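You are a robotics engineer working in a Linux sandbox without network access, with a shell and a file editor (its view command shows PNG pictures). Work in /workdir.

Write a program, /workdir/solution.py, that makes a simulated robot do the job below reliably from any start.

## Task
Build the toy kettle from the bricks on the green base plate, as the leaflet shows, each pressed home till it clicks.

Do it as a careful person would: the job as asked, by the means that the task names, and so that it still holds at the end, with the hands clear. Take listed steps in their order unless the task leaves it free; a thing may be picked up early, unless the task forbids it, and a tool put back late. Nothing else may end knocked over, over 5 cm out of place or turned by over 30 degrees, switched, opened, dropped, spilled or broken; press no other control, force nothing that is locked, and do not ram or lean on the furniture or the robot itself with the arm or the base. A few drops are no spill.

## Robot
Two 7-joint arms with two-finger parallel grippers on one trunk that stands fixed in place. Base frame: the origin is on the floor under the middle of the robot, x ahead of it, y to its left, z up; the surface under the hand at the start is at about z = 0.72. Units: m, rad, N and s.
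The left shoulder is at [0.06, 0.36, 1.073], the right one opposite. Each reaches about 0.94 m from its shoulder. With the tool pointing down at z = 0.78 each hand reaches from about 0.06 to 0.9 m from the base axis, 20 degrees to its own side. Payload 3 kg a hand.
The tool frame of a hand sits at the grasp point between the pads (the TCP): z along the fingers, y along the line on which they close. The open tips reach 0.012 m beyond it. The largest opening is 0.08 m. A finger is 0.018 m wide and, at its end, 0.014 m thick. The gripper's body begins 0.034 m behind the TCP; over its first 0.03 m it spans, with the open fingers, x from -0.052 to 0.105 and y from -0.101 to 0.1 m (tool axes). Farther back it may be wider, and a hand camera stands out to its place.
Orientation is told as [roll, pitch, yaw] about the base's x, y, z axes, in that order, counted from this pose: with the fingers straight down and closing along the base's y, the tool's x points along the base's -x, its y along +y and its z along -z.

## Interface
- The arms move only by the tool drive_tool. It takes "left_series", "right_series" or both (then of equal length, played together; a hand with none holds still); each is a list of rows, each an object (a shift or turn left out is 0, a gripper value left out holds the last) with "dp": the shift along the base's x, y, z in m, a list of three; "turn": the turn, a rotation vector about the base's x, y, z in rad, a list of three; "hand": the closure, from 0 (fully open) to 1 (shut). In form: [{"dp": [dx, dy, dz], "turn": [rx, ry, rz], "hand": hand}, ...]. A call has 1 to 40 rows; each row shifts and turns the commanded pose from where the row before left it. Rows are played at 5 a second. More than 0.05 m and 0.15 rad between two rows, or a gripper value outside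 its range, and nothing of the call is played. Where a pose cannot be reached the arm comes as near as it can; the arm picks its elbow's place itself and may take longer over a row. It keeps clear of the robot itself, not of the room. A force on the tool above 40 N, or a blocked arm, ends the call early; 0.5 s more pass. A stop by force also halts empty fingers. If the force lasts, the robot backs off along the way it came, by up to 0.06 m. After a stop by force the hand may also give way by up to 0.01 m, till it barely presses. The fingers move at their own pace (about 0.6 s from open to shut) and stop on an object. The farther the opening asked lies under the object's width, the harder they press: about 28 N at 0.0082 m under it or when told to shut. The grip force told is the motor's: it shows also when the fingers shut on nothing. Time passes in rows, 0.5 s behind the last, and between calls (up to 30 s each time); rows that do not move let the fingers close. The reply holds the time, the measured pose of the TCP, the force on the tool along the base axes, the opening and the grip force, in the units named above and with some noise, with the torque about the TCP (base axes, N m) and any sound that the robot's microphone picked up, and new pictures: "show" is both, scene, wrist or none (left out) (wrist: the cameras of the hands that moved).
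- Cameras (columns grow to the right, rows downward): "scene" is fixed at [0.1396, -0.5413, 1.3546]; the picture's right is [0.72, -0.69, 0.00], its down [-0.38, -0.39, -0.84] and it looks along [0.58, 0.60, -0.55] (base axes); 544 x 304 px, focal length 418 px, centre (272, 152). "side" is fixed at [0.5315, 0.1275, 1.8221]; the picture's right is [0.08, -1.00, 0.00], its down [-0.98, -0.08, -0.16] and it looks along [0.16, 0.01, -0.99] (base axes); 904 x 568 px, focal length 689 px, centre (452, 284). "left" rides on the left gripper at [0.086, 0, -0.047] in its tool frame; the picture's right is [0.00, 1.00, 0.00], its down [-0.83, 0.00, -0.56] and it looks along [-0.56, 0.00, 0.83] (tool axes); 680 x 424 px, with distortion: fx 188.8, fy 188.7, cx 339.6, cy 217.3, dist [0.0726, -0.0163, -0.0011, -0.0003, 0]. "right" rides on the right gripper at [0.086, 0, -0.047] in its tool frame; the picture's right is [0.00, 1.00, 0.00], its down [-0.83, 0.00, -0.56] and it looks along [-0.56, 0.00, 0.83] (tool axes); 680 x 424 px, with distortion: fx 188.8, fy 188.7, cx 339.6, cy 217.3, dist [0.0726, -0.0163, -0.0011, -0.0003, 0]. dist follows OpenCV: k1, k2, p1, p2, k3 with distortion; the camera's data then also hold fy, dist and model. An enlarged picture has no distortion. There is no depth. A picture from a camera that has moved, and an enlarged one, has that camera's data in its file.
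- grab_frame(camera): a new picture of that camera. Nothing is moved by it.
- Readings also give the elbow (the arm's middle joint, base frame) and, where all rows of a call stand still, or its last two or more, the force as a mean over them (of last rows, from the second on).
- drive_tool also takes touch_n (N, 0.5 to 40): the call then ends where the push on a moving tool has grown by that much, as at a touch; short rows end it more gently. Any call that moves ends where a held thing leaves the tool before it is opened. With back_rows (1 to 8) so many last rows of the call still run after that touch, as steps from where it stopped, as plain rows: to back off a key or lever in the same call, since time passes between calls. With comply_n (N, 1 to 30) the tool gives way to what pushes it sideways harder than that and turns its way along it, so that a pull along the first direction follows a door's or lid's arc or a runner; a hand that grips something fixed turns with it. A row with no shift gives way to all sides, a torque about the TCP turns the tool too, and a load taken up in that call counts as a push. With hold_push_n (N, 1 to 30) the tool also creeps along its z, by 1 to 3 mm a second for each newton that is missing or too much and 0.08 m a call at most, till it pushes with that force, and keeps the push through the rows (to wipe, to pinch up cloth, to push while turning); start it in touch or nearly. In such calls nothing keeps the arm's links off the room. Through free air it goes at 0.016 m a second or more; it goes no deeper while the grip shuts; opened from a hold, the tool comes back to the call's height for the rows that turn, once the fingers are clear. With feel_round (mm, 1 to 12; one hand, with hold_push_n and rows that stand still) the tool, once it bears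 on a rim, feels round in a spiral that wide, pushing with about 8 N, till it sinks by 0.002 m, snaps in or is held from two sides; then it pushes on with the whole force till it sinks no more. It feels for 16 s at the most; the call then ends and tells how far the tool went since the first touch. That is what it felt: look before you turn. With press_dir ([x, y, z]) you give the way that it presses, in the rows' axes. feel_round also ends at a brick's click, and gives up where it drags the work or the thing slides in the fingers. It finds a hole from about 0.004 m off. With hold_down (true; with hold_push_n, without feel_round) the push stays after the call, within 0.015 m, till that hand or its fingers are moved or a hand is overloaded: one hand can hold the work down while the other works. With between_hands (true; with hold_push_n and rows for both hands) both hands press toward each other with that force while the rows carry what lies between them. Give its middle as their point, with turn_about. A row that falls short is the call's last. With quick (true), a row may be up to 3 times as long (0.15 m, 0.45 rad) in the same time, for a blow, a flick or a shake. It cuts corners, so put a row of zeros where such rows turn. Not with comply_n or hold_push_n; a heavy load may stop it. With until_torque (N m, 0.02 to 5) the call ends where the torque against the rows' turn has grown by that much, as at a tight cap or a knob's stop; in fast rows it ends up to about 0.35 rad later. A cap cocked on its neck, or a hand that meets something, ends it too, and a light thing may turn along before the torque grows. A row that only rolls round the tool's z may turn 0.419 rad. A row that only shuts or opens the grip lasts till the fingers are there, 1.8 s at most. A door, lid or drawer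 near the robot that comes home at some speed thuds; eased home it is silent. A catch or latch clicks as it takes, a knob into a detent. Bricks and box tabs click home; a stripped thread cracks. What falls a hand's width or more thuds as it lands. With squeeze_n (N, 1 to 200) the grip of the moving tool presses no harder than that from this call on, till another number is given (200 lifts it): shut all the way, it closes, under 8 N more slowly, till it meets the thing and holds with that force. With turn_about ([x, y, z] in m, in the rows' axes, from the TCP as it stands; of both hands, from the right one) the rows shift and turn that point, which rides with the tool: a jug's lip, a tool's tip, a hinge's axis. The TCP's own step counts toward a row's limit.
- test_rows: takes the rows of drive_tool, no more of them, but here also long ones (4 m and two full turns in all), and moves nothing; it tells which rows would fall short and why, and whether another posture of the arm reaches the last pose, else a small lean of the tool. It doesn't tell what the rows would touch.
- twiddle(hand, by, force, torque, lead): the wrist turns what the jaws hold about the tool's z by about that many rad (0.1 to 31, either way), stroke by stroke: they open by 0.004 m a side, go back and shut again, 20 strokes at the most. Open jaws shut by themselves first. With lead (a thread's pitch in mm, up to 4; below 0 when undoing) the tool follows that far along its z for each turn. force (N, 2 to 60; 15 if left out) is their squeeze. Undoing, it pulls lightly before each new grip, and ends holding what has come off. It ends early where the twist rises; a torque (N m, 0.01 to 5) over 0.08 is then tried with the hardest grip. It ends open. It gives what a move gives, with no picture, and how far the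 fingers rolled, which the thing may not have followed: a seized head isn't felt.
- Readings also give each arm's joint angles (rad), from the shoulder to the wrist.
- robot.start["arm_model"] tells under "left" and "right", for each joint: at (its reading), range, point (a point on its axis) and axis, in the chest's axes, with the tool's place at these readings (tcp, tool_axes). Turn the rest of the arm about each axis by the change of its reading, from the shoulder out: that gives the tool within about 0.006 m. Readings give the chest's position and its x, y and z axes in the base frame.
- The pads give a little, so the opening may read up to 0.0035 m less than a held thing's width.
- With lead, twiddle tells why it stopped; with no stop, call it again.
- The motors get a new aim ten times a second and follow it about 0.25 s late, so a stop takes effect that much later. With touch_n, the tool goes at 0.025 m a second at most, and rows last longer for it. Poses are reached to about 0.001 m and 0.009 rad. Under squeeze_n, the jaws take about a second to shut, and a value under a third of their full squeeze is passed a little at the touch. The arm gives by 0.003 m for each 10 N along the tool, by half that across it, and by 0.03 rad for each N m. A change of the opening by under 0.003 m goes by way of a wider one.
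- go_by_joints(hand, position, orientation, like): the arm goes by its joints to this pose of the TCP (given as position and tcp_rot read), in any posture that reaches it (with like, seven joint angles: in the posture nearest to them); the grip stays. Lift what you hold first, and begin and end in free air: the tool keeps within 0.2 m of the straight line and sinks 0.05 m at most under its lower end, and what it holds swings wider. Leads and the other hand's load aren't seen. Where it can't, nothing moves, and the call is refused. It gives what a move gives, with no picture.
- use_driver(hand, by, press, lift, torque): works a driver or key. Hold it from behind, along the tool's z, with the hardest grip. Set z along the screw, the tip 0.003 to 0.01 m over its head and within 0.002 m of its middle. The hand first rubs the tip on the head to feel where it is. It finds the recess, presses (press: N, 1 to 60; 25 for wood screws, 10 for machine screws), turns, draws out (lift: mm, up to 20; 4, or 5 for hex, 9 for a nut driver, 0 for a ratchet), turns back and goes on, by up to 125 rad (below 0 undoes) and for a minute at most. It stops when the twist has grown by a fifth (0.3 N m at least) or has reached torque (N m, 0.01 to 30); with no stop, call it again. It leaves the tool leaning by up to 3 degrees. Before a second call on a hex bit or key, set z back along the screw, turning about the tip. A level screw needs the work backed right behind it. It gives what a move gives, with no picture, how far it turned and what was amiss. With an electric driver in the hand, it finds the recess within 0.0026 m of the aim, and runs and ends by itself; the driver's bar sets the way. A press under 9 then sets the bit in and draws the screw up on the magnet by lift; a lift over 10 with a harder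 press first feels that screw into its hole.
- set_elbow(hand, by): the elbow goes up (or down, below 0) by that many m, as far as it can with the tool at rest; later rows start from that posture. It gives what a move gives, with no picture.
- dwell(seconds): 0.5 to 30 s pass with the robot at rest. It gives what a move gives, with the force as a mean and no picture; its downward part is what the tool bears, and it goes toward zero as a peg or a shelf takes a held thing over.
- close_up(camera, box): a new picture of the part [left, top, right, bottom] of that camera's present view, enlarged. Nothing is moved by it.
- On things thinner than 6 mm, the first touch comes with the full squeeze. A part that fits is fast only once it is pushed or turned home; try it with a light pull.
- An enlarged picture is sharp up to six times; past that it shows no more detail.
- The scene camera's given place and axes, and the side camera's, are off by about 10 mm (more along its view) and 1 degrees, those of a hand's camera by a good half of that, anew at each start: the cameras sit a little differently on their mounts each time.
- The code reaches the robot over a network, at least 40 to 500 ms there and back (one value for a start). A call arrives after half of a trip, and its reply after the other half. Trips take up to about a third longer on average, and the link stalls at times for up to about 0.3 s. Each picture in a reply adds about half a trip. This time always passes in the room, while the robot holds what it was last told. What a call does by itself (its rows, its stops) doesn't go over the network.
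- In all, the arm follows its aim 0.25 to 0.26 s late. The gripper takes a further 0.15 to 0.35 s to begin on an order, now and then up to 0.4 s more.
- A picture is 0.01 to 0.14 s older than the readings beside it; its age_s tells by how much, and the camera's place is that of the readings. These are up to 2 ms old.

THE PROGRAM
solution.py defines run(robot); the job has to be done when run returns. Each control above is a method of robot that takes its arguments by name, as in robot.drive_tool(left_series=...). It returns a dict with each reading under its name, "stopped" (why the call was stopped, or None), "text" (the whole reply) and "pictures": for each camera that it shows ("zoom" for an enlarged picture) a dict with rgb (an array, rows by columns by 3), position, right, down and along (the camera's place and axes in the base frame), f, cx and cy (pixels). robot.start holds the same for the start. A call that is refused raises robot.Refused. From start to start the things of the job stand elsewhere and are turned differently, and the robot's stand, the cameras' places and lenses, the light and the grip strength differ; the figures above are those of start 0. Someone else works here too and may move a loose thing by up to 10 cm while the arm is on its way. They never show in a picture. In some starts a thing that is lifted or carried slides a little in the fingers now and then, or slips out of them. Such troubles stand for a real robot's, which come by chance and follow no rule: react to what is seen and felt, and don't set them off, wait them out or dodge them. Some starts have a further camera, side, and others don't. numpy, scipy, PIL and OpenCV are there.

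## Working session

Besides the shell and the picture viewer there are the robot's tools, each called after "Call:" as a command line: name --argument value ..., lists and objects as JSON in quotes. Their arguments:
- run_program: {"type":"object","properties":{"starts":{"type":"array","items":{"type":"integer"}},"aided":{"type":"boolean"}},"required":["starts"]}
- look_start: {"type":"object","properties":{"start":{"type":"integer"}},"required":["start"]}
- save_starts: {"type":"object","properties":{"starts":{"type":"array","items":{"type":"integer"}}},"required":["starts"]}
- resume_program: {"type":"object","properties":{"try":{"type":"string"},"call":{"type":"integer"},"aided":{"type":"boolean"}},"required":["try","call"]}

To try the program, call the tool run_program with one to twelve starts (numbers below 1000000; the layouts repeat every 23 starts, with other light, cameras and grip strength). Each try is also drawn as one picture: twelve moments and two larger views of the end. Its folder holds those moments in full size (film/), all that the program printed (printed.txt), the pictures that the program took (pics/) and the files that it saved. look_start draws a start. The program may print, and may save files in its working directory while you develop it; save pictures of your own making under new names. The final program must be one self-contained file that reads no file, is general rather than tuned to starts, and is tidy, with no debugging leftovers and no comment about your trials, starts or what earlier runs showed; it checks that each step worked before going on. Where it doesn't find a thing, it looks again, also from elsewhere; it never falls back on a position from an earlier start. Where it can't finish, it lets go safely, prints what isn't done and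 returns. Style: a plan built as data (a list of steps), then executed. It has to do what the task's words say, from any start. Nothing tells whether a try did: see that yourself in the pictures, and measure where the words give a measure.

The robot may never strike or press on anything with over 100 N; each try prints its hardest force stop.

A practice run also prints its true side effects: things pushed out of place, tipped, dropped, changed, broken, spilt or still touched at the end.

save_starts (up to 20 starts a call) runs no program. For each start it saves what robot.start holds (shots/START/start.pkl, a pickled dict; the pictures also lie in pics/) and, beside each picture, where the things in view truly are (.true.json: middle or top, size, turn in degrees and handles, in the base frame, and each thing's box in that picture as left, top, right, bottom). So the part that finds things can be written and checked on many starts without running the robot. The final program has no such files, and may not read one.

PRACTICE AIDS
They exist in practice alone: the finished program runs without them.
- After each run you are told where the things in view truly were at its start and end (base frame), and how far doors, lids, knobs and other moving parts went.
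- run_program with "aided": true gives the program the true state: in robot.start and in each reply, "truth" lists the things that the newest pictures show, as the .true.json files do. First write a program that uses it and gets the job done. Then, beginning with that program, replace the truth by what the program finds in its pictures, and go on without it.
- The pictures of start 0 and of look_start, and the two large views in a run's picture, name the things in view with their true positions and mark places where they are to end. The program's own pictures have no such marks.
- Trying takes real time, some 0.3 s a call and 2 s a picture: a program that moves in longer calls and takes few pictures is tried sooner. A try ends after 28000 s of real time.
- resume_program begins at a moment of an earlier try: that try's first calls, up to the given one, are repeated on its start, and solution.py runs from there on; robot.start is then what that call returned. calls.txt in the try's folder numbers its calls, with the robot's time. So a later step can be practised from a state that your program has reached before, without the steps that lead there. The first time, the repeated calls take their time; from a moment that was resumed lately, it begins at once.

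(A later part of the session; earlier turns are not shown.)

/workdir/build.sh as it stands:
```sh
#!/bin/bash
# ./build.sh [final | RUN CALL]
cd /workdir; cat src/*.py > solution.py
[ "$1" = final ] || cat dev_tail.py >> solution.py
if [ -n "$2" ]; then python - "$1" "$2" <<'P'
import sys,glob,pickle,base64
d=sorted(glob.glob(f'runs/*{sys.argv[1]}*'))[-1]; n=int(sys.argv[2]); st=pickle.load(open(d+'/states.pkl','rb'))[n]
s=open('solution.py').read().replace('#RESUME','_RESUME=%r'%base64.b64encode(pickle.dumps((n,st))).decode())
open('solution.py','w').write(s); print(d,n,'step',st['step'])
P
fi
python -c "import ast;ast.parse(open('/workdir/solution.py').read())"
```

```bash
cd /workdir && cat src/f_hand.py dev_tail.py
```

```text
# ---------------------------------------------------------------------------- moving

CAMERA_PLACE = np.array([0.0858, 0.0, -0.0473])
MOST_ROWS = 40
HOVER = 0.055
STIFFNESS = 1800.0
LIGHT_LOAD = 3.5
ROCKING = 0.025
PRESS_SLANT = 0.3       # the arm gives outward under a load, so a press aims inward by this slope
PRESS_TILT = 0.00062    # and against the tilt that each newton causes
ENGAGED = 0.003         # how high a part stands that has found its studs but is not pressed home
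ELBOW_LEAN, ELBOW_PLAY = -0.3, 0.17
ELBOW_SWING = np.array([-1.2, 0.0, 1.6, 0.0, -1.4, 0.0, 0.9])


class Link:
    """The robot with its newest readings and the number of clicks heard so far."""

    def __init__(self, robot):
        self.robot, self.reading, self.clicks = robot, robot.start, 0

    def drive(self, **arguments):
        try:
            self.reading = self.robot.drive_tool(**arguments)
        except self.robot.Refused as refusal:
            raise Setback(f"a move was refused: {refusal}") from refusal
        self.listen(self.reading)
        return self.reading

    def enlarge(self, camera, box):
        reply = self.robot.close_up(camera=camera, box=box)
        self.listen(reply)
        return reply["pictures"]["zoom"]

    def listen(self, reply):
        self.clicks += sum(line.count("click") for line in reply["text"].splitlines() if "heard" in line)


class Hand:
    """One arm in motion, with its fingers and its camera."""

    def __init__(self, link, side):
        self.link, self.side = link, side
        start = link.robot.start
        offset = [0.06, 0.36 if side == "left" else -0.36, 0.0]
        self.arm = Arm(side, start["chest position"] + offset @ np.array(start["chest axes"]))
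        self.aim, self.drift = self.pose, np.zeros(6)
        self.lens = start["pictures"][side]
        self.camera_offset = self.lens["position"] - apply(self.pose, CAMERA_PLACE)
        self.mount = inverse(self.pose) @ self.view(self.lens, np.eye(4)).given
        self.seat = np.eye(4)
        self.held = None

    @property
    def pose(self):
        turn = Rotation.from_euler("xyz", self.link.reading[f"{self.side}_tcp_rot"])
        return frame(self.link.reading[f"{self.side}_position"], turn.as_matrix() @ DOWN)

    @property
    def opening(self):
        return self.link.reading[f"{self.side}_opening"]

    def play(self, poses, closure=None, **options):
        """Go through the poses, one to a row. Tells whether a touch or a force ended that early."""
        rows = []
        for pose in poses:
            step = difference(pose, self.aim) - self.drift
            rows.append({"dp": step[:3].tolist(), "turn": step[3:].tolist()})
            self.aim, self.drift = pose, np.zeros(6)
        if closure is not None:
            rows[0]["hand"] = closure
        for first in range(0, len(rows), MOST_ROWS):
            stopped = self.link.drive(**{f"{self.side}_series": rows[first:first + MOST_ROWS]}, **options)["stopped"]
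            if stopped:
                self.aim = self.pose
            if self.held and self.opening < 0.008:
                self.held = None
                raise Setback("the part slipped out of the fingers")
            if stopped:
                return True
        return False

    def follow(self, waypoints, opening=None):
        """Go through free air, with a halt at each waypoint.

        The arm lands up to a millimetre off by chance, so only a share of the error is made up in the next call.
        """
        poses = [self.aim]
        for waypoint in waypoints:
            if not np.allclose(waypoint, poses[-1], atol=1e-4):
                poses += self.arm.between(poses[-1], waypoint, 0.025 if self.held else 0.04, 0.12) + [waypoint]
        if self.play(poses[1:] + [poses[-1]], None if opening is None else 1 - opening / WIDEST):
            raise Setback("the hand met something on its way")
        error = difference(self.pose, self.aim)
        if np.linalg.norm(error[:3]) > 0.006 or np.linalg.norm(error[3:]) > 0.025:
            self.aim = self.pose
            if self.play(self.arm.between(self.aim, poses[-1], 0.02, 0.1) + [poses[-1]] * 2) \
                    or np.linalg.norm(difference(self.pose, self.aim)[:3]) > 0.006:
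                raise Setback("the arm does not get where it should")
        else:
            self.drift = error * (0.75 if len(poses) > 5 else 0.4)

    def lower(self, depth, force, stride=0.002, up=UP):
        """Go down until the tool meets a force."""
        return self.play(self.arm.between(self.aim, shifted(self.aim, -depth * up), stride, 0.1), touch_n=force)

    def press(self, force, gap, floor, wiggle=0.0):
        """Close a gap, press with a force until it clicks, and ease off. Returns the height reached over a floor.

        With a wiggle, the tool first circles that far round under a light load, so that the studs find their holes.
        A part that goes down without a click sits askew and is rocked.
        """
        outward, clicks = self.arm.outward(self.aim[:3, 3]), self.link.clicks
        way = (-UP - PRESS_SLANT * outward) / STIFFNESS
        start, load = shifted(self.aim, -gap * UP), LIGHT_LOAD
        axes = rot(force * PRESS_TILT * np.cross(UP, outward)) @ start[:3, :3]
        deep = shifted(start, load * way)
        rows = self.arm.between(self.aim, start, 0.001, 0.1) + self.arm.between(start, deep, 0.0015, 0.1)
        if wiggle:
            radii = wiggle * np.r_[np.linspace(0.3, 1, 14), np.ones(3), 0.5]
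            rows += [shifted(deep, rot_z(0.8 * row) @ [radius, 0, 0]) for row, radius in enumerate(radii)]
        for _ in range(6):
            goal = frame(deep[:3, 3] + 0.85 * (force - load) * way, axes)
            stopped = self.play(rows + self.arm.between(deep, goal, 0.002, 0.1) + [goal] * 2)
            deep, rows, load = goal, [], self.link.reading[f"{self.side}_force"][2]
            if stopped or self.link.clicks > clicks or load > force - 2:
                break
        reached = self.pose[:3, 3]
        if not stopped and self.link.clicks == clicks and reached[2] < floor + ENGAGED / 2:
            rocked = [frame(deep[:3, 3], rot(rot_z(0.7 * row) @ [ROCKING, 0, 0]) @ axes) for row in range(11)]
            stopped = self.play(rocked + [deep])
        if not stopped:
            self.play(self.arm.between(deep, frame(reached, start[:3, :3]), 0.004, 0.1))
        return reached[2] - floor

    @property
    def elbow_error(self):
        return self.arm.elbow_lean(self.pose, np.array(self.link.reading[f"{self.side}_elbow"])) - ELBOW_LEAN

    @property
    def reaching_out(self):
        """Whether the upper arm leans forward enough for the elbow's lean to be well defined."""
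        return self.link.reading[f"{self.side}_joint angles"][1] > 0.3

    def tuck_elbow(self):
        """Swing the elbow a little towards the trunk, so that it stays clear of the room."""
        reading, side = self.link.reading, self.side
        like = reading[f"{side}_joint angles"] - self.elbow_error * ELBOW_SWING
        with suppress(self.link.robot.Refused):
            self.link.reading = self.link.robot.go_by_joints(
                hand=side, position=list(reading[f"{side}_position"]),
                orientation=list(reading[f"{side}_tcp_rot"]), like=like.tolist())
            self.aim, self.drift = self.pose, np.zeros(6)

    def rise(self, height):
        self.follow([shifted(self.aim, height * UP)])

    def set_fingers(self, opening):
        if opening:
            self.held = None
        self.play([self.aim] * 2, 1 - opening / WIDEST)

    def let_go(self):
        self.set_fingers(min(self.opening + 2 * SIDE_ROOM, WIDEST))
        self.rise(HOVER)

    def view(self, picture, seat):
        return View({**picture, "position": picture["position"] - self.camera_offset}, seat)

    def look(self, points, margin=0.01):
        """A picture enlarged so that it just holds these points."""
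        local = apply(inverse(self.pose @ self.mount @ self.seat), points)
        depth = np.maximum(local[:, 2:], 0.02)
        flat = np.clip(np.vstack([(local[:, :2] + side * margin) / depth for side in (1, -1)]), -1.5, 1.5)
        spread = np.sum(flat ** 2, axis=1, keepdims=True)
        k1, k2 = self.lens["dist"][:2]
        pixels = flat * (1 + k1 * spread + k2 * spread ** 2) * self.lens["f"] + [self.lens["cx"], self.lens["cy"]]
        size = np.array(self.lens["rgb"].shape[1::-1])
        half = size / 2 * np.clip(np.max(np.ptp(pixels, axis=0) / size), 1 / 6, 0.85)
        middle = np.clip((pixels.min(axis=0) + pixels.max(axis=0)) / 2, half, size - half)
        box = np.r_[middle - half, middle + half].round().astype(int).tolist()
        view = self.view(self.link.enlarge(self.side, box), self.seat)
        view.tool = view.given @ inverse(self.mount)
        view.occluders = [(view.tool @ frame(box.mean(axis=0)), np.ptp(box, axis=0) / 2 + 0.0007)
                          for box in finger_boxes(self.opening)]
        return view

    def facing(self, point, distance, yaw, pitch=0.0, roll=0.0):
        """A pose from which the camera looks at a point, drawn in as far as the arm needs."""
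        tool = tool_pose((0, 0, 0), yaw, pitch, roll)
        tool = shifted(tool, point - apply(tool @ self.mount, [0, 0, distance]))
        while self.arm.posture(tool)[0] < 0.04:
            tool = shifted(tool, -0.005 * self.arm.outward(tool[:3, 3]))
        return tool




# ======== development only
import pickle as _pickle, time as _time, builtins as _b, traceback as _tb, os as _os
_T0=_time.time(); _WATCH=2400
_log=open('log.txt','w'); _depth=[0]; _link=[None]; _n=[0]
np.set_printoptions(suppress=True,linewidth=200,precision=2)
def _L(*a):
    t=_link[0].reading['t'] if _link[0] else 0
    _log.write(f'{t:6.1f} #{_n[0]} '+' '*_depth[0]+' '.join(str(x) for x in a)+'\n'); _log.flush()
def print(*a):
    _L('PRINT',*a)
    if a[0][0].isupper() and not ((_DROP or _TUMBLE) and (a[0].startswith('Drop') or 'dropped' in a[0])): _b.print(' '.join(map(str,a)).replace('Setback while trying to','!').replace(' brick','').replace('two-by-','x')[:110])
def _d(x):
    if isinstance(x,Part): return f'<{x.shape.name[:14]} {x.pose[:3,3]*1e3} {np.degrees(heading(x.pose)):.1f} q{x.quality:.2f}>'
    if isinstance(x,Brick): return f'<{x.shape.name[:14]} c{x.column}>'
    if isinstance(x,Hand): return x.side
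    if isinstance(x,Grip): return f'<grip c{x.cost:.1f} {x.before[:3,3]*1e3} sw{np.degrees(swing_and_yaw(x.before)[0]).round()} y{np.degrees(swing_and_yaw(x.before)[1]):.0f} o{x.opening*1e3:.0f}>'
    if isinstance(x,np.ndarray) and x.shape==(4,4): return f'{x[:3,3]*1e3} {np.degrees(heading(x)):.1f}'
    if isinstance(x,np.ndarray) and x.size>6: return '..'
    if isinstance(x,(list,tuple)): return '['+' '.join(_d(y) for y in x)+']'
    if isinstance(x,(View,Job)): return ''
    if isinstance(x,float): return f'{x:.4f}'
    return str(x)
def _wrap(cls,name,after=None):
    f=getattr(cls,name)
    def g(self,*a,**k):
        _L(name,*[_d(x) for x in a]); _depth[0]+=1
        try:
            r=f(self,*a,**k)
            if r is not None or after: _L('->',_d(r) if r is not None else '',after(self,*a) if after else '')
            return r
        finally: _depth[0]-=1
    setattr(cls,name,g)
    for i,p in enumerate(PLAN):
        if p[1] is f: PLAN[i]=(p[0],g,p[2])
def _rel(job,brick,*a):
    h=job.left
    if not h.held: return ''
    e=inverse(brick.on(job.table.plate).pose)@h.pose@h.held.pose
    return f'rel {e[:3,3]*1e3} rot {np.degrees(rotvec(e[:3,:3]))} held {h.held.pose[:3,3]*1e3} {np.degrees(rotvec(h.held.pose[:3,:3]@rot([0,np.pi,0]))) if abs(h.held.pose[0,0]+1)<.5 else ""}'
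_job=[None]; _brick=[None]
for _m in 'calibrate_cameras locate_leaflet sight_plate refind_model lay slide_plate press_home recover inspect take build seat'.split():
    if hasattr(Job,_m): _wrap(Job,_m)
_wrap(Job,'aim_at',lambda j,*a:_rel(j,_brick[0])); _wrap(Job,'search_fallen');  _wrap(Job,'model_hangs',_rel); _wrap(Job,'measure_model',lambda s,*a:_d(s.table.plate))
_seat=Job.seat
def _seat2(self,brick,*a):
    if _DROP and brick not in _dropped:
        _dropped.append(brick)
        if not _rng: _rng.append(np.random.default_rng(int(abs(self.table.level)*1e9)%100000))
        g=_rng[0]
        if g.random()<_DROP:
            t=self.table; h=self.left; top=max(p.hull[:,2].max() for p in t.model)-brick.on(t.plate).pose[2,3]
            goal=shifted(brick.on(t.plate).pose,UP*(top+0.024))@inverse(h.held.pose)
            way=unit((goal[:3,3]-h.aim[:3,3])*[1,1,0]); d=g.choice([0,0.008,0.018,0.03,0.05,0.07])
            self.travel(h,shifted(goal,-way*(d+0.03))); n=KETTLE.index(brick); print(f'Drop {n} {d}'); h.held=None
            h.play([shifted(goal,-way*(d+0.03-0.01*i)) for i in (1,2,3,3,3)],0.2); h.set_fingers(0.001)
            raise Setback('dropped')
    _brick[0]=brick
    try: return _seat(self,brick,*a)
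    finally: _brick[0]=None
Job.seat=_seat2
_init=Job.__init__
def _init2(self,robot): _init(self,robot); _job[0]=self; _link[0]=self.left.link
Job.__init__=_init2
_drive=Link.drive
def _drive2(self,**k):
    r=_drive(self,**k)
    h=_job[0].left if 'left_series' in k else _job[0].right; rows=k[h.side+'_series']
    ex=[l.replace('the force on the tool changed by as much as was asked','TOUCH').replace('; the commanded pose is now the measured one','')[:150] for l in r['text'].split('\n') if not l.startswith(('t:','left_','right_','chest')) and 'joints allow' not in l and not (l.startswith('stops so far') and len(l)<18) and l.strip()]
    e=h.pose@inverse(h.aim)
    _L('.',h.side[0],len(rows),{a:b for a,b in k.items() if 'series' not in a} or '',h.pose[:3,3]*1e3,'err',(h.pose[:3,3]-h.aim[:3,3])*1e3,np.degrees(rotvec(e[:3,:3])),'F',r[h.side+'_force'],f'o{h.opening*1e3:.1f}',f"el{r[h.side+'_elbow'][1]:.2f}/{h.elbow_error:.2f}",
       _rel(_job[0],_brick[0]).split(' held')[0] if _brick[0] else '',*ex)
    return r
Link.drive=_drive2
_look=Hand.look; _views=[]
def _look2(self,*a,**k):
    _nf[0]=0; v=_look(self,*a,**k); _L('look',self.side,f'v{len(_views)}',f'f{v.focal:.0f}')
    _views.append(dict(truth=_truth[0],side=self.side,given=v.given,pose=v.pose,focal=v.focal,middle=v.middle,tool=v.tool,occ=v.occluders,opening=self.opening,
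        jpg=cv2.imencode('.jpg',v.raw[:,:,::-1],[cv2.IMWRITE_JPEG_QUALITY,97,cv2.IMWRITE_JPEG_SAMPLING_FACTOR,cv2.IMWRITE_JPEG_SAMPLING_FACTOR_444])[1],plate=_job[0].table.plate,built=len(_job[0].table.built),level=_job[0].table.level,
        held=None if not self.held else (LOOSE_SHAPES.index(self.held.shape),self.held.pose),loose=[(LOOSE_SHAPES.index(p.shape),p.pose) for p in _job[0].table.loose]))
    return v
Hand.look=_look2
_vinit=View.__init__
def _vinit2(self,p,*a,**k): _vinit(self,p,*a,**k); self.raw=p['rgb']
View.__init__=_vinit2
_fit=fit; _nf=[0]
def fit(view,parts,*a,**k):
    r=_fit(view,parts,*a,**k)
    if _brick[0] and r.quality>0.5 and r.shape is not BASE and _nf[0]<4: _nf[0]+=1; _L('fit',r.shape.name[:10],f'q{r.quality:.2f}',(r.pose[:3,3]-parts[0].pose[:3,3])*1e3)
    return r
_wrap(Hand,'tuck_elbow',lambda h:f'{h.elbow_error:.2f}')
class _Proxy:
    def __init__(s,r): s._r=r; s.start=r.start; s.Refused=r.Refused
    def __getattr__(s,name):
        def f(**k):
            if _time.time()-_T0>_WATCH: raise RuntimeError('WATCHDOG')
            r=getattr(s._r,name)(**k); _n[0]+=1; return r
        return f
def _enc(x):
    if isinstance(x,Part): return ('Part',_enc(x.shape),x.pose,x.quality,x.evidence,x.stray)
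    if isinstance(x,Shape): return ('Shape',((BASE,)+LOOSE_SHAPES).index(x))
    if isinstance(x,Brick): return ('Brick',KETTLE.index(x))
    if isinstance(x,list): return [_enc(y) for y in x]
    if isinstance(x,dict): return {_enc(k):v for k,v in x.items()}
    return x
def _dec(x):
    if isinstance(x,tuple) and x and isinstance(x[0],str):
        if x[0]=='Part': return Part(_dec(x[1]),*x[2:])
        if x[0]=='Shape': return ((BASE,)+LOOSE_SHAPES)[x[1]]
        if x[0]=='Brick': return KETTLE[x[1]]
    if isinstance(x,list): return [_dec(y) for y in x]
    if isinstance(x,dict): return {_dec(k):v for k,v in x.items()}
    return x
_states={}; _step=[0]
def _snap(job):
    keep=lambda o:{k:_enc(v) for k,v in vars(o).items() if not isinstance(v,(Link,Arm,Hand,Table,tuple)) and k not in('lens','fixed','tried','deadline')}
    _states[_n[0]]=dict(step=_step[0],job=keep(job),table=keep(job.table),left=keep(job.left),right=keep(job.right),
        clicks=job.link.clicks,lens={h.side:{**h.lens,'rgb':h.lens['rgb'].shape} for h in job.hands})
    _L('SNAP',_n[0],'step',_step[0])
_take=Job.take
def _take2(self,*a,**k):
    _snap(self); return _take(self,*a,**k)
Job.take=_take2
def _stepper(i,f):
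    def g(job,*a):
        _step[0]=i; _snap(job); return f(job,*a)
    return g
for _i,_p in enumerate(PLAN): PLAN[_i]=(_p[0],_stepper(_i,_p[1]),_p[2])
_press=Hand.press
def _press2(self,force,gap,floor,wiggle=0.0):
    if wiggle and _OFF and len(_job[0].table.built) not in _seen:
        _seen.append(len(_job[0].table.built))
        a=len(_job[0].table.built)*2.4; d=_OFF*np.array([np.cos(a),np.sin(a),0]); _L('OFFSET',d*1e3); self.follow([shifted(self.aim,d)])
    r=_press(self,force,gap,floor,wiggle)
    if wiggle and _ENG:
        load=Part(self.held.shape,self.pose@self.held.pose); self.look(load.hull,0.022); _L('ENGAGED VIEW',len(_views)-1)
    return r
Hand.press=_press2
_seen=[]; _OFF=0; _ENG=False; _DROP=0; _dropped=[]; _rng=[]; _truth=[None]
_listen=Link.listen
def _listen2(self,reply):
    _listen(self,reply)
    if reply.get('pictures') and reply.get('truth'): _truth[0]=reply['truth']
Link.listen=_listen2
_fs=find_stray
def find_stray(views,shape,*a):
    t=_time.process_time(); r=_fs(views,shape,*a); tr=_truth[0] or []; tr=tr['things'] if isinstance(tr,dict) else tr
    odd=[(x['name'][:16],x['centre'],x['yaw'],x['tilt']) for x in tr if x['name'][:3]==shape.name[:3]]
    _L('STRAY',shape.name,f'v{len(_views)-len(views)}..{len(_views)-1}',f'{_time.process_time()-t:.0f}s',None if not r else f'{r.centre*1e3} face {r.face} tilt {np.degrees(np.arccos(r.pose[2,2])):.0f} q{r.quality:.2f} e{r.evidence:.0f}',odd)
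    return r
_TUMBLE=0
def _tumble(job):
    t=job.table; g=np.random.default_rng(int(abs(t.level)*1e9)%100000); h=job.left
    for k in range(_TUMBLE):
        job.make_ready(); cand=[(p,gr) for p in t.loose for gr in carrying_grips(p.shape)[:4] if t.free(h.arm,p.pose@gr.before,gr.opening,t.obstacles(p))]
        shp=LOOSE_SHAPES[(int(abs(t.level)*1e9)+2*k)%7] if g.random()<0.75 else SLOPE
        cand=[c for c in cand if c[0].shape is shp] or cand; p,gr=cand[0]; job.take(h,p,gr)
        pts=cKDTree(t.obstacles()[:,:2]); xy=max(product(np.arange(.68,.79,.02),np.arange(.15,.4,.02)),key=lambda s:pts.query(s)[0])
        for _ in range(200):
            T=tool_pose([*xy,t.level+0.11],g.uniform(0,7),g.uniform(0.9,1.3)*(not p.shape.long),g.uniform(.95,1.15)*p.shape.long*g.choice([-1,1]))
            if h.arm.reaches(T,0.02) and T[1,2]>0.3 and lowest(T,HAND_BOXES)>t.level+0.035: break
        job.travel(h,T); h.set_fingers(0.07); h.rise(0.08); print(f'Drop tumble {p.shape.name}'); t.doubted.append(Part(p.shape,frame([*xy,t.level]))) if p.shape is WHITE else 0
        for a in range(5):
            try:
                if a: job.recover()
                job.make_ready(); _b.print(f'ok {p.shape.name[:12]} t{job.link.reading["t"]:.0f}'); break
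            except Setback as e: print(f'Setback {e}')
        else: _b.print('FAILED',p.shape.name); return
if _TUMBLE: del PLAN[4:]; PLAN.append(('tumble',_stepper(4,_tumble),()))
_RESUME=None
#RESUME
_run=run
def run(robot):
    t0=_time.time(); robot=_Proxy(robot)
    if _RESUME:
        import base64
        n,st=_pickle.loads(base64.b64decode(_RESUME)); _n[0]=n
        robot.start={**robot.start,'pictures':{k:{**v,'rgb':np.zeros(v['rgb'],np.uint8)} for k,v in st['lens'].items()}}
        del PLAN[:st['step']]
        def _init3(self,robot):
            _init2(self,robot)
            for o,k in ((self,'job'),(self.table,'table'),(self.left,'left'),(self.right,'right')):
                for a,b in st[k].items(): setattr(o,a,_dec(b))
            _dropped.extend(KETTLE); self.link.clicks=st.get('clicks',len(self.table.built))
            if self.table.leaflet is not None: self.table.fixed=leaflet_points(self.table.leaflet)
        Job.__init__=_init3
    try: _run(robot)
    except Exception: _L(_tb.format_exc()); _b.print(_tb.format_exc()[-900:])
    finally:
        _L('END real',round(_time.time()-t0),'cpu',round(_time.process_time())); _pickle.dump(_views,open('views.pkl','wb')); _pickle.dump(_states,open('states.pkl','wb'))
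```

```bash
cd /workdir && sed -n 1,290p src/g_job.py
```

```text
# ---------------------------------------------------------------------------- the job

TRIES = 8
PATIENCE = 2000.0       # seconds after which the job is given up
WIGGLE = 0.0025
SPOUT_RIGHT = rot_z(-np.pi / 2)
AS_GRIPPED = np.array([0.01, 0.0005, 0.0002, 0.005, 0.005, 0.005])
SLID = np.array([0.01, 0.0005, 0.005, 0.005, 0.2, 0.005])
SEATED = np.array([0.001, 0.001, 0.005, 0.001, 0.001, 0.02])
CALIBRATION_VIEWS = {"left": [(20, 0, 0), (-40, 20, 0), (-90, 0, 0), (-135, 0, 0), (-70, -15, -20)],
                     "right": [(40, 0, 0), (100, 0, 0)]}
LOOKOUTS = {"left": [(0.68, 0.30, 0), (0.72, 0.40, -90), (0.68, 0.12, 0), (0.74, 0.22, 80)],
            "right": [(0.68, -0.12, 0), (0.70, -0.26, 90), (0.68, -0.32, 0), (0.70, -0.10, -60)]}
SEARCH_OFFSETS = np.array([(0, 0), (0, 0), (1, 0), (-1, 0), (0, 1), (0, -1), (1, 1), (-1, -1), (1, -1), (-1, 1)]) * 0.0008


def patch_of_table(x, y, level, half_x, half_y):
    return np.array([(x + a * half_x, y + b * half_y, level) for a, b in product((-1, 1), repeat=2)])


class Job:
    def __init__(self, robot):
        self.link = Link(robot)
        self.left, self.right = self.hands = Hand(self.link, "left"), Hand(self.link, "right")
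        self.table = Table(self.left.arm, self.right.arm)
        self.home = None
        self.clicks_due = {}
        self.deadline = self.link.reading["t"] + PATIENCE

    # ------------------------------------------------------------------------ getting about

    def rest_pose(self, hand):
        return tool_pose([0.66, 0.39 * hand.arm.sign, self.table.level + 0.22], 0)

    def travel(self, hand, goal, opening=None):
        if self.link.reading["t"] > self.deadline:
            raise Setback("the job has taken too long")
        other = self.right if hand is self.left else self.left
        if np.linalg.norm(other.pose[:3, 3] - self.rest_pose(other)[:3, 3]) > 0.03:
            self.move(other, self.rest_pose(other))
        if abs(hand.elbow_error) > ELBOW_PLAY and not hand.held and hand.reaching_out:
            hand.rise(max(self.table.level + 0.16 - hand.aim[2, 3], 0.0))
            hand.tuck_elbow()
        self.move(hand, goal, opening)

    def move(self, hand, goal, opening=None):
        opening = None if hand.held else opening
        widest = max(hand.opening, opening or 0.0)
        first, *rest = self.table.route(hand.arm, hand.aim, goal, widest, hand.held)
        if first[2, 3] > hand.aim[2, 3] + 0.002 and opening is not None:
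            hand.follow([first])
        hand.follow([first, *rest], opening)

    def lookout(self, hand, number):
        x, y, yaw = LOOKOUTS[hand.side][number]
        self.travel(hand, tool_pose([x, y, self.table.level + 0.25], np.radians(yaw)), WIDEST)
        return hand.look(patch_of_table(0.76, y, self.table.level, 0.2, 0.25))

    # ------------------------------------------------------------------------ looking

    def sight_plate(self):
        """The base plate as seen from the first lookout that shows it."""
        table = self.table
        axes = SPOUT_RIGHT if table.plate is None else table.plate[:3, :3]
        for number, hand in product(range(4), [hand for hand in self.hands if not hand.held]):
            plate = find_plate(self.lookout(hand, number), table.level, axes, table.built, FAIR)
            if plate:
                return plate
        raise Setback("the base plate is nowhere to be seen")

    def calibrate_cameras(self):
        table = self.table
        plate, sightings = self.sight_plate(), []
        plate.pose[2, 3] = table.level
        for hand in self.hands:
            for angles in CALIBRATION_VIEWS[hand.side]:
                self.travel(hand, hand.facing(plate.centre, 0.24, *np.radians(angles)))
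                view = hand.look(plate.hull, 0.025)
                seen = find_plate(view, table.level, SPOUT_RIGHT, least=0.7)
                if seen:
                    sightings.append((hand.side, view, seen))
        sides = [side for side, _, _ in sightings]
        if sides.count("left") < 4 or "right" not in sides:
            raise Setback("too few good views of the base plate")
        seats, pose, misfit = calibrate(sightings)
        if misfit > 0.9:
            raise Setback("the views of the base plate disagree")
        for hand in self.hands:
            hand.seat = seats[hand.side]
        table.level = pose[2, 3]
        table.plate = self.home = Part(BASE, pose).turned_like(SPOUT_RIGHT).pose

    def locate_leaflet(self):
        table = self.table
        for ahead, apart in ((0.68, 0.15), (0.62, 0.10), (0.66, 0.22)):
            views = []
            for hand in self.hands[::-1]:
                y = table.plate[1, 3] + hand.arm.sign * apart
                self.travel(hand, tool_pose([ahead, y, table.level + 0.24], 0, np.radians(-30)), WIDEST)
                views.append(hand.look(patch_of_table(1.05, table.plate[1, 3], table.level + 0.05, 0.2, 0.3), 0.05))
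            table.leaflet = find_leaflet(views, table.level, Part(BASE, table.plate))
            if table.leaflet is not None:
                table.fixed = leaflet_points(table.leaflet)
                table.edge = find_table_edge(self.lookout(self.left, 0), table.level)
                return
        raise Setback("the leaflet is nowhere to be seen")

    @property
    def screens(self):
        return [leaflet_points(self.table.leaflet, 0.03)]

    def parts_in(self, view, least=SURE):
        table = self.table
        return [part for part in find_parts(view, table.level, table.model, self.screens, table.loose, least)
                if part.stray or not any(part.shape is other.shape and part.overlaps(other) for other in table.doubted)]

    def inspect(self, hand, points, margin):
        """Look closely at a place, and bring the list of loose parts up to date with what is there."""
        table = self.table
        view = hand.look(points, margin)
        found = self.parts_in(view)
        unseen = [part for part in table.loose if not any(part.overlaps(other) for other in found)
                  and not (view.shows(part, 0.9, table.model) and view.share(part) < 0.2)]
        wanted = [brick.shape for brick in table.wanted]
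        table.loose = []
        for part in found + unseen:
            if part.shape in wanted:
                wanted.remove(part.shape)
                table.loose.append(part)
        return [part for part in found if part in table.loose]

    def scan(self, number, thorough):
        """Look for missing parts from one lookout of each hand."""
        table = self.table
        for hand in self.hands:
            if not table.missing:
                return
            for hint in self.parts_in(self.lookout(hand, number), LIKELY):
                if not any(hint.shape is part.shape and hint.overlaps(part) for part in table.loose):
                    self.inspect(hand, hint.hull, 0.03)
            middle = LOOKOUTS[hand.side][number][1]
            for x, y in product((0.84, 0.74, 0.64), middle + np.array([0, -0.13, 0.13])):
                if thorough and table.missing:
                    self.inspect(hand, patch_of_table(x, y, table.level + 0.01, 0.07, 0.085), 0.0)

    def suspect_places(self, shape, number):
        """Where a part may have fallen: where its colour shows with no known cause, and on the model."""
        table = self.table
        spots = [part.centre for part in table.doubted if part.shape is shape and shape.colour == "white"]
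        for hand in self.hands:
            view = self.lookout(hand, number)
            mask = unexplained(view, shape.colour, table.model + table.loose, self.screens)
            for patch in patches(view, mask) if shape.colour != "white" else ():
                spot = view.on_level(np.argwhere(patch).mean(axis=0)[::-1], table.level + 0.012)
                if (table.edge < spot[0] < 1.0 and abs(spot[1]) < 0.65
                        and all(np.linalg.norm(spot - other) > 0.04 for other in spots)):
                    spots.append(spot)
        places = [patch_of_table(*spot, *[shape.half[0]] * 2) for spot in spots[:3]]
        on_model = not spots or min(np.linalg.norm(spot - table.plate[:3, 3]) for spot in spots) < 0.12
        places.insert(0 if on_model else len(places), np.vstack([part.hull for part in table.model]))
        return places

    def search_fallen(self, number):
        """Look from all round for missing parts that lie askew or on other things."""
        table = self.table
        for shape in table.missing:
            for points in self.suspect_places(shape, number):
                middle = (points.min(axis=0) + points.max(axis=0)) / 2
                hand = self.left if middle[1] > -0.05 else self.right
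                views = []
                for yaw in np.radians(np.array([60, -5, -70, -135]) - 20 * number) * hand.arm.sign:
                    tool = hand.facing(middle, 0.23, yaw, np.radians(-12))
                    if table.free(hand.arm, tool, WIDEST, table.obstacles(), 0.03):
                        self.travel(hand, tool, WIDEST)
                        views.append(hand.look(points, 0.04))
                stray = find_stray(views, shape, table.level, table.model + table.loose, self.screens)
                if stray:
                    table.loose.append(stray)
                    break

    def survey(self):
        """Look from one place after another until all loose parts are known."""
        self.scan(0, thorough=False)
        for number in range(4):
            self.scan(number, thorough=True)
            if number < 2:
                self.search_fallen(number)
        if self.table.missing:
            raise Setback(f"the {self.table.missing[0].name} is nowhere to be seen")

    def look_at_model(self, hand):
        return hand.look(np.vstack([part.hull for part in self.table.model]))

    def measure_model(self, view, others=(), doubtful=None):
        """Take the model's pose from a view, which has to show it close to where it was expected."""
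        table = self.table
        others, bricks = [*others, *table.loose], [brick for brick in table.built if brick is not doubtful]
        seen = fit_model(view, table.plate, bricks, others)
        print("model", round(seen.quality, 2))
        if seen.quality < FAIR or stud_off(view, seen, bricks, others):
            raise Setback("the model is not where it was")
        table.plate = levelled(seen.pose, table.level)

    def check_model(self, hand):
        view = self.look_at_model(hand)
        self.measure_model(view, [Part(hand.held.shape, view.tool @ hand.held.pose)] if hand.held else [])

    def refind_model(self):
        """Find the model anew, wherever it has got to. Returns its shift."""
        table, hand = self.table, self.right if self.left.held else self.left
        before = seen = Part(BASE, table.plate)
        for _ in range(3):
            yaw = heading(seen.turned_like(rot_z(-hand.arm.sign * np.pi / 2)).pose)
            self.travel(hand, hand.facing(seen.centre, 0.24, yaw))
            found = find_plate(hand.look(seen.hull, 0.06), table.level, before.pose[:3, :3], table.built, FAIR)
            table.plate = levelled((found or seen).pose, table.level)
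            with suppress(Setback):
                self.check_model(hand)
                return table.plate[:3, 3] - before.pose[:3, 3]
            table.plate = before.pose
            seen = self.sight_plate()
        raise Setback("the model cannot be made out")

    # ------------------------------------------------------------------------ handling

    def look_again(self, hand, part):
        """The part as a close look shows it now, or None if it is not seen so."""
        table = self.table
        found = [seen for seen in self.inspect(hand, part.hull, 0.035) if seen.shape is part.shape and seen.overlaps(part)]
        if found or (part.stray and part in table.loose):
            return found[0] if found else part
        table.loose = [other for other in table.loose if other is not part]
        table.doubted.append(part)
        return None

    def take(self, hand, part, grip):
        table, name = self.table, part.shape.name
        self.travel(hand, shifted(part.pose @ grip.before, HOVER * UP), grip.opening)
        seen = self.look_again(hand, part)
        if not seen:
            raise Setback(f"the {name} is not where it was")
        table.doubted = [other for other in table.doubted if other.shape is not part.shape]
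        pose = seen.turned_like(part.pose[:3, :3]).pose
        tool, up = pose @ grip.before, seen.top_side
        if (angle_between(pose, part.pose) > 0.2 or hand.arm.posture(tool)[0] < 0.002
                or gripper_gap(tool, grip.opening, table.obstacles(seen)) < 0.0005):
            raise Setback(f"the {name} lies otherwise than it seemed")
        above = min(np.ptp(seen.hull @ up), DEEPEST_GRIP) + 0.004
        hand.follow([shifted(tool, above * up)])
        landed = hand.lower(above, 5.0, 0.004, up)
        table.loose.remove(seen)
        if landed:
            if hand.pose[2, 3] > tool[2, 3] + 0.004:
                raise Setback(f"the fingers landed on something at the {name}")
            hand.rise(0.001)
        hand.set_fingers(0.0)
        if not grip.width - 0.005 < hand.opening < grip.width + 0.004:
            raise Setback(f"the fingers missed the {name}")
        miss = apply(inverse(hand.pose), tool[:3, 3]) * [1, 0, 1]
        hand.held = Part(part.shape, frame(miss) @ inverse(grip.after))

    def lay(self, hand, place):
        """Lay the held part on the table. If it is then not seen there, the next survey finds it."""
        laid = Part(hand.held.shape, place, stray=place[2, 2] < 0.99)
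        self.travel(hand, shifted(place @ inverse(hand.held.pose), 0.034 * UP))
        self.inspect(hand, laid.hull, 0.02)
        if footprint_gap(laid, self.table.loose) < 0.004:
            raise Setback("the place for the part is no longer free")
        hand.lower(0.034 + 0.004, 3.0, 0.003)
        hand.let_go()
        if laid.top_side[2] > 0.99 and laid.hull[:, 2].min() < self.table.level + 0.004:
            self.table.loose.append(laid)
        self.look_again(hand, laid)

    def slide_plate(self, goal):
        """Slide the model over the table under the fingertips."""
        table, hand = self.table, self.left
        for _ in range(3):
            shift = goal[:3, 3] - table.plate[:3, 3]
            if np.linalg.norm(shift) < 0.012:
                return
            touch = next(filter(None, (table.sliding_touch(share * shift) for share in (1, 0.85, 0.7, 0.5))), None)
            if not touch:
                raise Setback("there is no place to touch the model")
            on_plate = inverse(table.plate) @ touch[0]
            self.travel(hand, shifted(touch[0], HOVER * UP), touch[1])
            self.check_model(hand)
            tool = table.plate @ on_plate
            while not hand.arm.reaches(shifted(tool, shift), 0.008):
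                shift = 0.9 * shift
```

```bash
cd /workdir && sed -n 291,540p src/g_job.py; cat tmp/t20.py; cat tmp/sum.sh; cat L
```

```text
            hand.follow([shifted(tool, 0.008 * UP)])
            if not hand.lower(0.014, 3.0):
                raise Setback("the fingertips missed the model")
            pushed = shifted(hand.aim, -0.003 * UP)
            hand.play([pushed, *hand.arm.between(pushed, shifted(pushed, shift), 0.005, 0.1)])
            table.plate = shifted(table.plate, (hand.pose[:3, 3] - tool[:3, 3]) * [1, 1, 0])
            table.forget_strays()
            hand.rise(HOVER)
            self.refind_model()

    def make_ready(self):
        """Lay parts within easy reach, and draw the plate in where it lies too far out."""
        table = self.table
        for _ in range(3 * len(table.wanted) + 6):
            self.survey()
            awkward = table.awkward()
            relays = ((part, table.relay(part, brick)) for part, brick in awkward)
            part, relay = next(((part, relay) for part, relay in relays if relay), (None, None))
            if relay:
                arm, grip, place = relay
                hand = self.left if arm is table.builder else self.right
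                table.tried[grip] += part.stray
                self.take(hand, part, grip)
                self.lay(hand, place)
            elif table.plate_way():
                if any(footprint_gap(part, table.plate_way()[1:]) < 0.002 for part in table.loose if not part.stray):
                    raise Setback("parts lie in the way of the base plate")
                self.slide_plate(table.working_place())
            elif any(part.stray and footprint_gap(part, table.model) < 0.06 for part, _ in awkward):
                table.extra_spare += 0.04
                if table.extra_spare > 0.13:
                    raise Setback("a part that fell by the model cannot be reached")
            else:
                return
        raise Setback("the parts do not get within reach")

    # ------------------------------------------------------------------------ building

    def measure_load(self, view):
        """See how the part sits in the fingers; it may have slid there."""
        hand = self.left

        def fitted(x, z, pitch, freedom):
            pose = view.tool @ frame([x, 0, z], rot([0, pitch, 0])) @ hand.held.pose
            return fit(view, [Part(hand.held.shape, pose)], self.table.model, freedom, view.tool[:3, :3], 0.002)

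        seen, slid = fitted(0, 0, 0, AS_GRIPPED), [fitted(0, 0, 0, SLID)]
        if max(seen.quality, slid[0].quality) < 0.7:
            slid += [fitted(*slide, SLID) for slide in product(np.arange(-3, 4) * 0.004, (0, 0.004, 0.008), (-0.2, 0, 0.2))]
        seen = max([seen, *slid], key=lambda part: part.quality + 0.07 * (part is seen))
        if seen.quality < SURE:
            raise Setback(f"the {seen.shape.name} is not as it should be in the fingers")
        hand.held = replace(seen, pose=inverse(view.tool) @ seen.pose)
        return seen

    def look_at_load(self, *parts):
        hand = self.left
        load = Part(hand.held.shape, hand.pose @ hand.held.pose)
        return hand.look(np.vstack([part.hull for part in (load, *parts)]), 0.018)

    def aim_at(self, place):
        """Measure the load and the model in one close view."""
        table, view = self.table, self.look_at_load(place)
        seen = fit(view, table.model, [self.measure_load(view), *table.loose])
        if seen.quality < FAIR:
            raise Setback("the model is not where it was")
        table.plate = levelled(seen.pose, table.level)

    def model_hangs(self, brick):
        """After a small lift: whether the model came along. If not, the aim is taken anew."""
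        table = self.table
        load, view = self.measure_load(self.look_at_load()), self.look_at_model(self.left)
        lift = load.pose[:3, 3] - brick.on(table.plate).pose[:3, 3] - ENGAGED * UP
        seen = max((fit_model(view, shifted(table.plate, share * lift), table.built, [load], ANY_WAY)
                    for share in (0, 1)), key=lambda part: part.quality)
        if seen.quality < FAIR or brick.on(seen.pose).pose[2, 3] - brick.on(table.plate).pose[2, 3] > lift[2] / 2:
            return True
        self.measure_model(view, [load])
        return False

    def seat(self, brick):
        """Bring the held part on to its studs, and press it down as far as the grip allows."""
        table, hand = self.table, self.left
        beside = [other for other in table.built if other.layer == brick.layer
                  and footprint_gap(brick.on(table.plate), [other.on(table.plate)]) < 0.002]
        away = sum(np.sign(brick.column - other.column) for other in beside) * 0.0025
        above = max([other.shape.height for other in beside], default=0.0) + STUD_HEIGHT + 0.006
        top = max(part.hull[:, 2].max() for part in table.model) - brick.on(table.plate).pose[2, 3]

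        def tool(height, along=0.0, across=0.0):
            place = shifted(brick.on(table.plate).pose, table.plate[:3, :3] @ [along, across, height])
            return place @ inverse(hand.held.pose)

        if np.linalg.norm(difference(hand.aim, tool(ENGAGED)) * [1, 1, 1, 0.03, 0.03, 0.03]) > 0.004:
            self.travel(hand, tool(top + 0.024, away))
            self.measure_load(self.look_at_load())
            self.check_model(hand)
            hand.follow([tool(above, away)])
            self.aim_at(brick.on(table.plate))
            if beside:
                hand.follow([tool(above, away)])
                if hand.lower(above - STUD_HEIGHT - 0.003, 3.0, 0.004):
                    raise Setback(f"the {brick.shape.name} met something on its way down")
        for along, across in SEARCH_OFFSETS:
            hand.follow([tool(STUD_HEIGHT + 0.0015, along, across)])
            height = hand.press(20.0, 0.0015, tool(0)[2, 3], WIGGLE)
            print("seat", brick.shape.name, self.clicked(brick), round(height * 1e3, 2))
            if self.clicked(brick) or height < ENGAGED / 2:
                return
            hand.follow([tool(STUD_HEIGHT + 0.005)])
            if self.model_hangs(brick):
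                hand.lower(0.012, 5.0)
                return
        raise Setback(f"the {brick.shape.name} does not find its studs")

    def clicked(self, brick):
        return self.link.clicks >= self.clicks_due[brick]

    def over(self, brick, height, along=0.0):
        """The tool with its tips at a height over a brick's place."""
        return brick.on(self.table.plate).pose @ tool_pose([brick.grip + along, 0, height + TIP], np.pi * brick.turned)

    def stands_proud(self, brick):
        """Whether a brick that was set is seen higher than its place."""
        table, hand = self.table, self.left
        self.travel(hand, self.over(brick, brick.tips + HOVER))
        view = self.look_at_model(hand)
        self.measure_model(view, [brick.on(table.plate)], brick)
        place = brick.on(table.plate)
        seen = max((fit(view, [replace(place, pose=shifted(place.pose, z * UP))], table.model[:-1], SEATED, reach=0.002)
                    for z in (0, ENGAGED)), key=lambda part: part.quality)
        off = seen.pose[:3, 3] - place.pose[:3, 3]
        print("stands", brick.shape.name, round(seen.quality, 2), off * 1e3)
        if seen.quality < FAIR or np.linalg.norm(off[:2]) > 0.002:
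            table.built.remove(brick)
            raise Setback(f"the {brick.shape.name} is not in its place")
        return off[2] > ENGAGED / 2

    def press_home(self, brick):
        """Press a part that sits on its studs with the closed fingertips, here and there, until it clicks."""
        hand, top = self.left, brick.shape.box[1, 2]
        end = np.clip(brick.shape.half[0] - PITCH, 0.0, 2 * PITCH)
        for along in (0.0, -end, end, 0.0):
            hand.follow([self.over(brick, top + 0.012, along)], 0.0)
            hand.follow([self.over(brick, top + 0.005, along)])
            height = hand.press(37.0 if end > PITCH else 25.0, 0.002, self.over(brick, top)[2, 3])
            print("home", brick.shape.name, self.clicked(brick), round(height * 1e3, 2))
            hand.rise(0.012)
            if self.clicked(brick) and height < ENGAGED / 2:
                return

    def build(self, brick):
        table, hand = self.table, self.left
        if brick not in table.built:
            self.make_ready()
            pick = table.direct_pick(brick, table.loose, table.plate)
            if not pick:
                raise Setback(f"the {brick.shape.name} cannot be reached")
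            self.take(hand, *pick)
            self.clicks_due.setdefault(brick, max(self.link.clicks, len(table.built)) + 1)
            self.seat(brick)
            table.built.append(brick)
            hand.let_go()
        if not self.stands_proud(brick) and self.clicked(brick):
            return
        self.press_home(brick)
        if self.stands_proud(brick):
            table.built.remove(brick)
            table.loose.append(Part(brick.shape, shifted(brick.on(table.plate).pose, ENGAGED * UP), stray=True))
            raise Setback(f"the {brick.shape.name} does not go down")
        if not self.clicked(brick):
            raise Setback(f"the {brick.shape.name} does not click")

    def put_plate_back(self):
        if np.linalg.norm(self.home[:2, 3] - self.table.plate[:2, 3]) > 0.03:
            self.slide_plate(self.home)

    def withdraw(self):
        for hand in self.hands:
            self.move(hand, self.rest_pose(hand), WIDEST)

    # ------------------------------------------------------------------------ after a setback

    def get_clear(self):
        for hand in self.hands:
            if hand.pose[2, 3] < self.table.level + 0.12:
                if hand.held:
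                    hand.rise(HOVER)
                else:
                    hand.let_go()

    def empty_hands(self):
        for hand in self.hands:
            if hand.held:
                self.lay(hand, self.table.parking(hand.arm, hand.aim, hand.held, hand.opening))

    def recover(self):
        """Get clear, see where the model is, and lay down what is held."""
        self.get_clear()
        if self.table.plate is not None:
            jump = self.refind_model()
            if np.linalg.norm(jump) > 0.002:
                self.table.forget_strays()
            if np.linalg.norm(jump) > 0.03:
                self.home = shifted(self.home, jump)
        self.empty_hands()

    def give_up(self):
        self.deadline = np.inf
        for action in (self.get_clear, self.empty_hands):
            with suppress(Setback):
                action()
        for hand in self.hands:
            with suppress(Setback):
                if hand.held:
                    hand.lower(hand.pose[2, 3] - self.table.level, 3.0, 0.004)
                    hand.let_go()
                self.move(hand, self.rest_pose(hand), WIDEST)


PLAN = [
    ("calibrate the hand cameras on the base plate", Job.calibrate_cameras, ()),
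    ("locate the leaflet", Job.locate_leaflet, ()),
    ("find the loose parts", Job.survey, ()),
    ("bring the parts and the plate within reach", Job.make_ready, ()),
    *((f"set the {brick.shape.name} at column {brick.column + 1}", Job.build, (brick,)) for brick in KETTLE),
    ("slide the model back to where the plate lay", Job.put_plate_back, ()),
    ("take the hands away", Job.withdraw, ()),
]


def run(robot):
    job = Job(robot)
    for number, (name, action, arguments) in enumerate(PLAN):
        for attempt in range(TRIES):
            try:
                if attempt:
                    job.recover()
                action(job, *arguments)
                break
            except Setback as setback:
                print(f"Setback while trying to {name}: {setback}")
        else:
            job.give_up()
            print("Not done:", "; ".join(name for name, _, _ in PLAN[number:]))
            return
    print("The kettle is built.")
exec(open('/workdir/tmp/v.py').read().split("if __name__")[0])
import sys
run=sys.argv[1]; shape=eval(sys.argv[2]); idx=list(map(int,sys.argv[3:]))
V=views(run); vs=[loadview(V[i]) for i in idx]
st=pickle.load(open(sorted(glob.glob(f'/workdir/runs/*{run}*'))[-1]+'/states.pkl','rb')); leaf=list(st.values())[-1]['table']['leaflet']
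known=vs[-1].model+vs[-1].loose; c=known[0].centre
around=c+np.array(list(product((-.1,.1),(-.12,.12),(0,.08))))
t=time.time(); p=find_stray(vs,shape,vs[0].level,known,[leaflet_points(leaf,0.03)]); print(time.time()-t)
if p: print(p.pose[:3,3]*1e3,np.degrees(rotvec(p.pose[:3,:3])),p.quality,p.evidence)
ims=[]
for v in vs:
    im=draw(v,[p] if p else [],known); m=unexplained(v,shape.colour,known,[leaflet_points(leaf,0.03)])
    cv2.drawContours(im,cv2.findContours(m.astype(np.uint8),cv2.RETR_LIST,1)[0],-1,(255,0,255),1); ims.append(im)
mont(ims,'/workdir/tmp/g.png',2,600)
#!/bin/bash
# tmp/sum.sh RUN: key lines of a log
W=260 ./L $1 $2 $3 | grep -E "PRINT [A-Z]|STRAY| take | lay |END|Error|force on|blocked" | sed -E 's/PRINT //; s/Setback while trying to/!/; s/two-by-/x/g; s/ brick//g' | cut -c1-${C:-170}
#!/bin/bash
# ./L RUN [from-call] [to-call]: compact log
awk -v a=${2:-0} -v b=${3:-99999} '{n=substr($2,2)+0} n>=a && n<=b' $(ls -d runs/*$1* | tail -1)/log.txt | sed -E 's/ +/ /g; s/\[ /[/g; s/ \]/]/g; s/^ ?[0-9.]+ //; s/ el[-0-9.]+\/[-0-9.]+//' | cut -c1-${W:-220}
```

```bash
cd /workdir && ./build.sh && sed -i 's/^known=vs\[-1\].model+vs\[-1\].loose;/known=vs[-1].model+[p for p in vs[-1].loose if not (shape is WHITE and p.shape is WHITE)];/' tmp/t20.py && python tmp/t20.py 027_start72 WHITE 138 139 140 145; cat tmp/v.py; cat tmp/ed.py
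```

```text
33.23373031616211
[661.88  44.88 744.06] [177.16  23.36  -8.37] 0.5726428 61.89167
import sys,pickle,cv2,numpy as np
exec(open('/workdir/tmp/vis.py').read())
def loadview(r):
    rgb=cv2.imdecode(r['jpg'],1)[:,:,::-1]; g=r['given']
    v=View(dict(rgb=rgb,position=g[:3,3],right=g[:3,0],down=g[:3,1],along=g[:3,2],f=r['focal'],cx=r['middle'][0]+.5,cy=r['middle'][1]+.5),inverse(g)@r['pose'],r['occ'])
    v.tool=r['tool']
    v.model=[] if r['plate'] is None else [Part(BASE,r['plate'])]+[b.on(r['plate']) for b in KETTLE[:r['built']]]
    v.loose=[Part(LOOSE_SHAPES[i],p) for i,p in r['loose']]; v.level=r['level']
    v.held=[] if not r['held'] else [Part(LOOSE_SHAPES[r['held'][0]],r['tool']@r['held'][1])]
    return v
def views(run): return pickle.load(open(sorted(glob.glob(f'/workdir/runs/*{run}*'))[-1]+'/views.pkl','rb'))
if __name__=='__main__' and len(sys.argv)>2:
    V=views(sys.argv[1]); ims=[]
    for a in sys.argv[2:]:
        v=loadview(V[int(a.rstrip('r'))]); im=draw(v,[] if a[-1]=='r' else v.model+v.loose+v.held)
        cv2.putText(im,a,(5,20),0,.6,(0,0,255),2); ims.append(im)
    mont(ims,'/workdir/tmp/g.png',1 if len(ims)==1 else 2 if len(ims)<7 else 3,680 if len(ims)<5 else 560 if len(ims)<7 else 440)

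def sub(path, old, new, count=1):
    path='/workdir/src/'+path if '/' not in path else path
    s=open(path).read()
    assert s.count(old)>=1, (path, old)
    assert count!=1 or s.count(old)==1, (path, old, s.count(old))
    open(path,'w').write(s.replace(old,new))
def between(path, start, end, new):
    path='/workdir/src/'+path if '/' not in path else path
    s=open(path).read(); i=s.index(start); j=s.index(end,i) if end else len(s)
    open(path,'w').write(s[:i]+new+s[j:])
```

View /workdir/tmp/g.png

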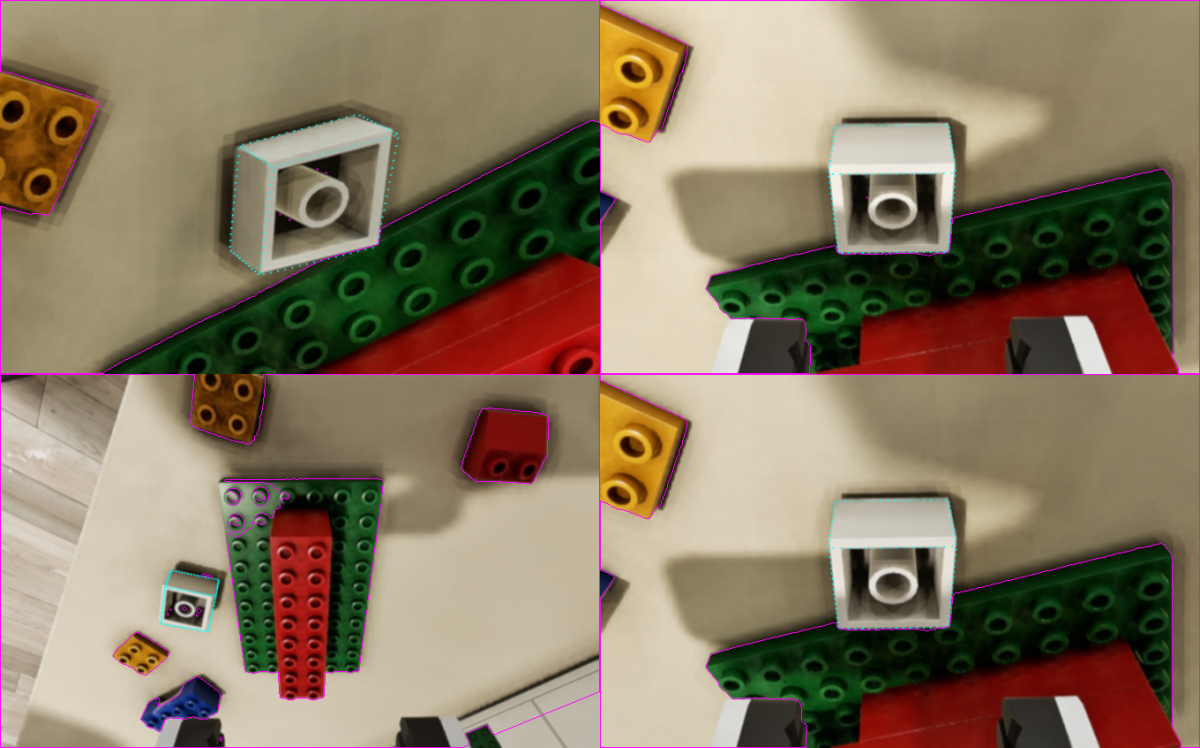

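```bash
cd /workdir && ./build.sh && sed -i 's/^_TUMBLE=0/_TUMBLE=3/' solution.py
```

```text
(no output)
```

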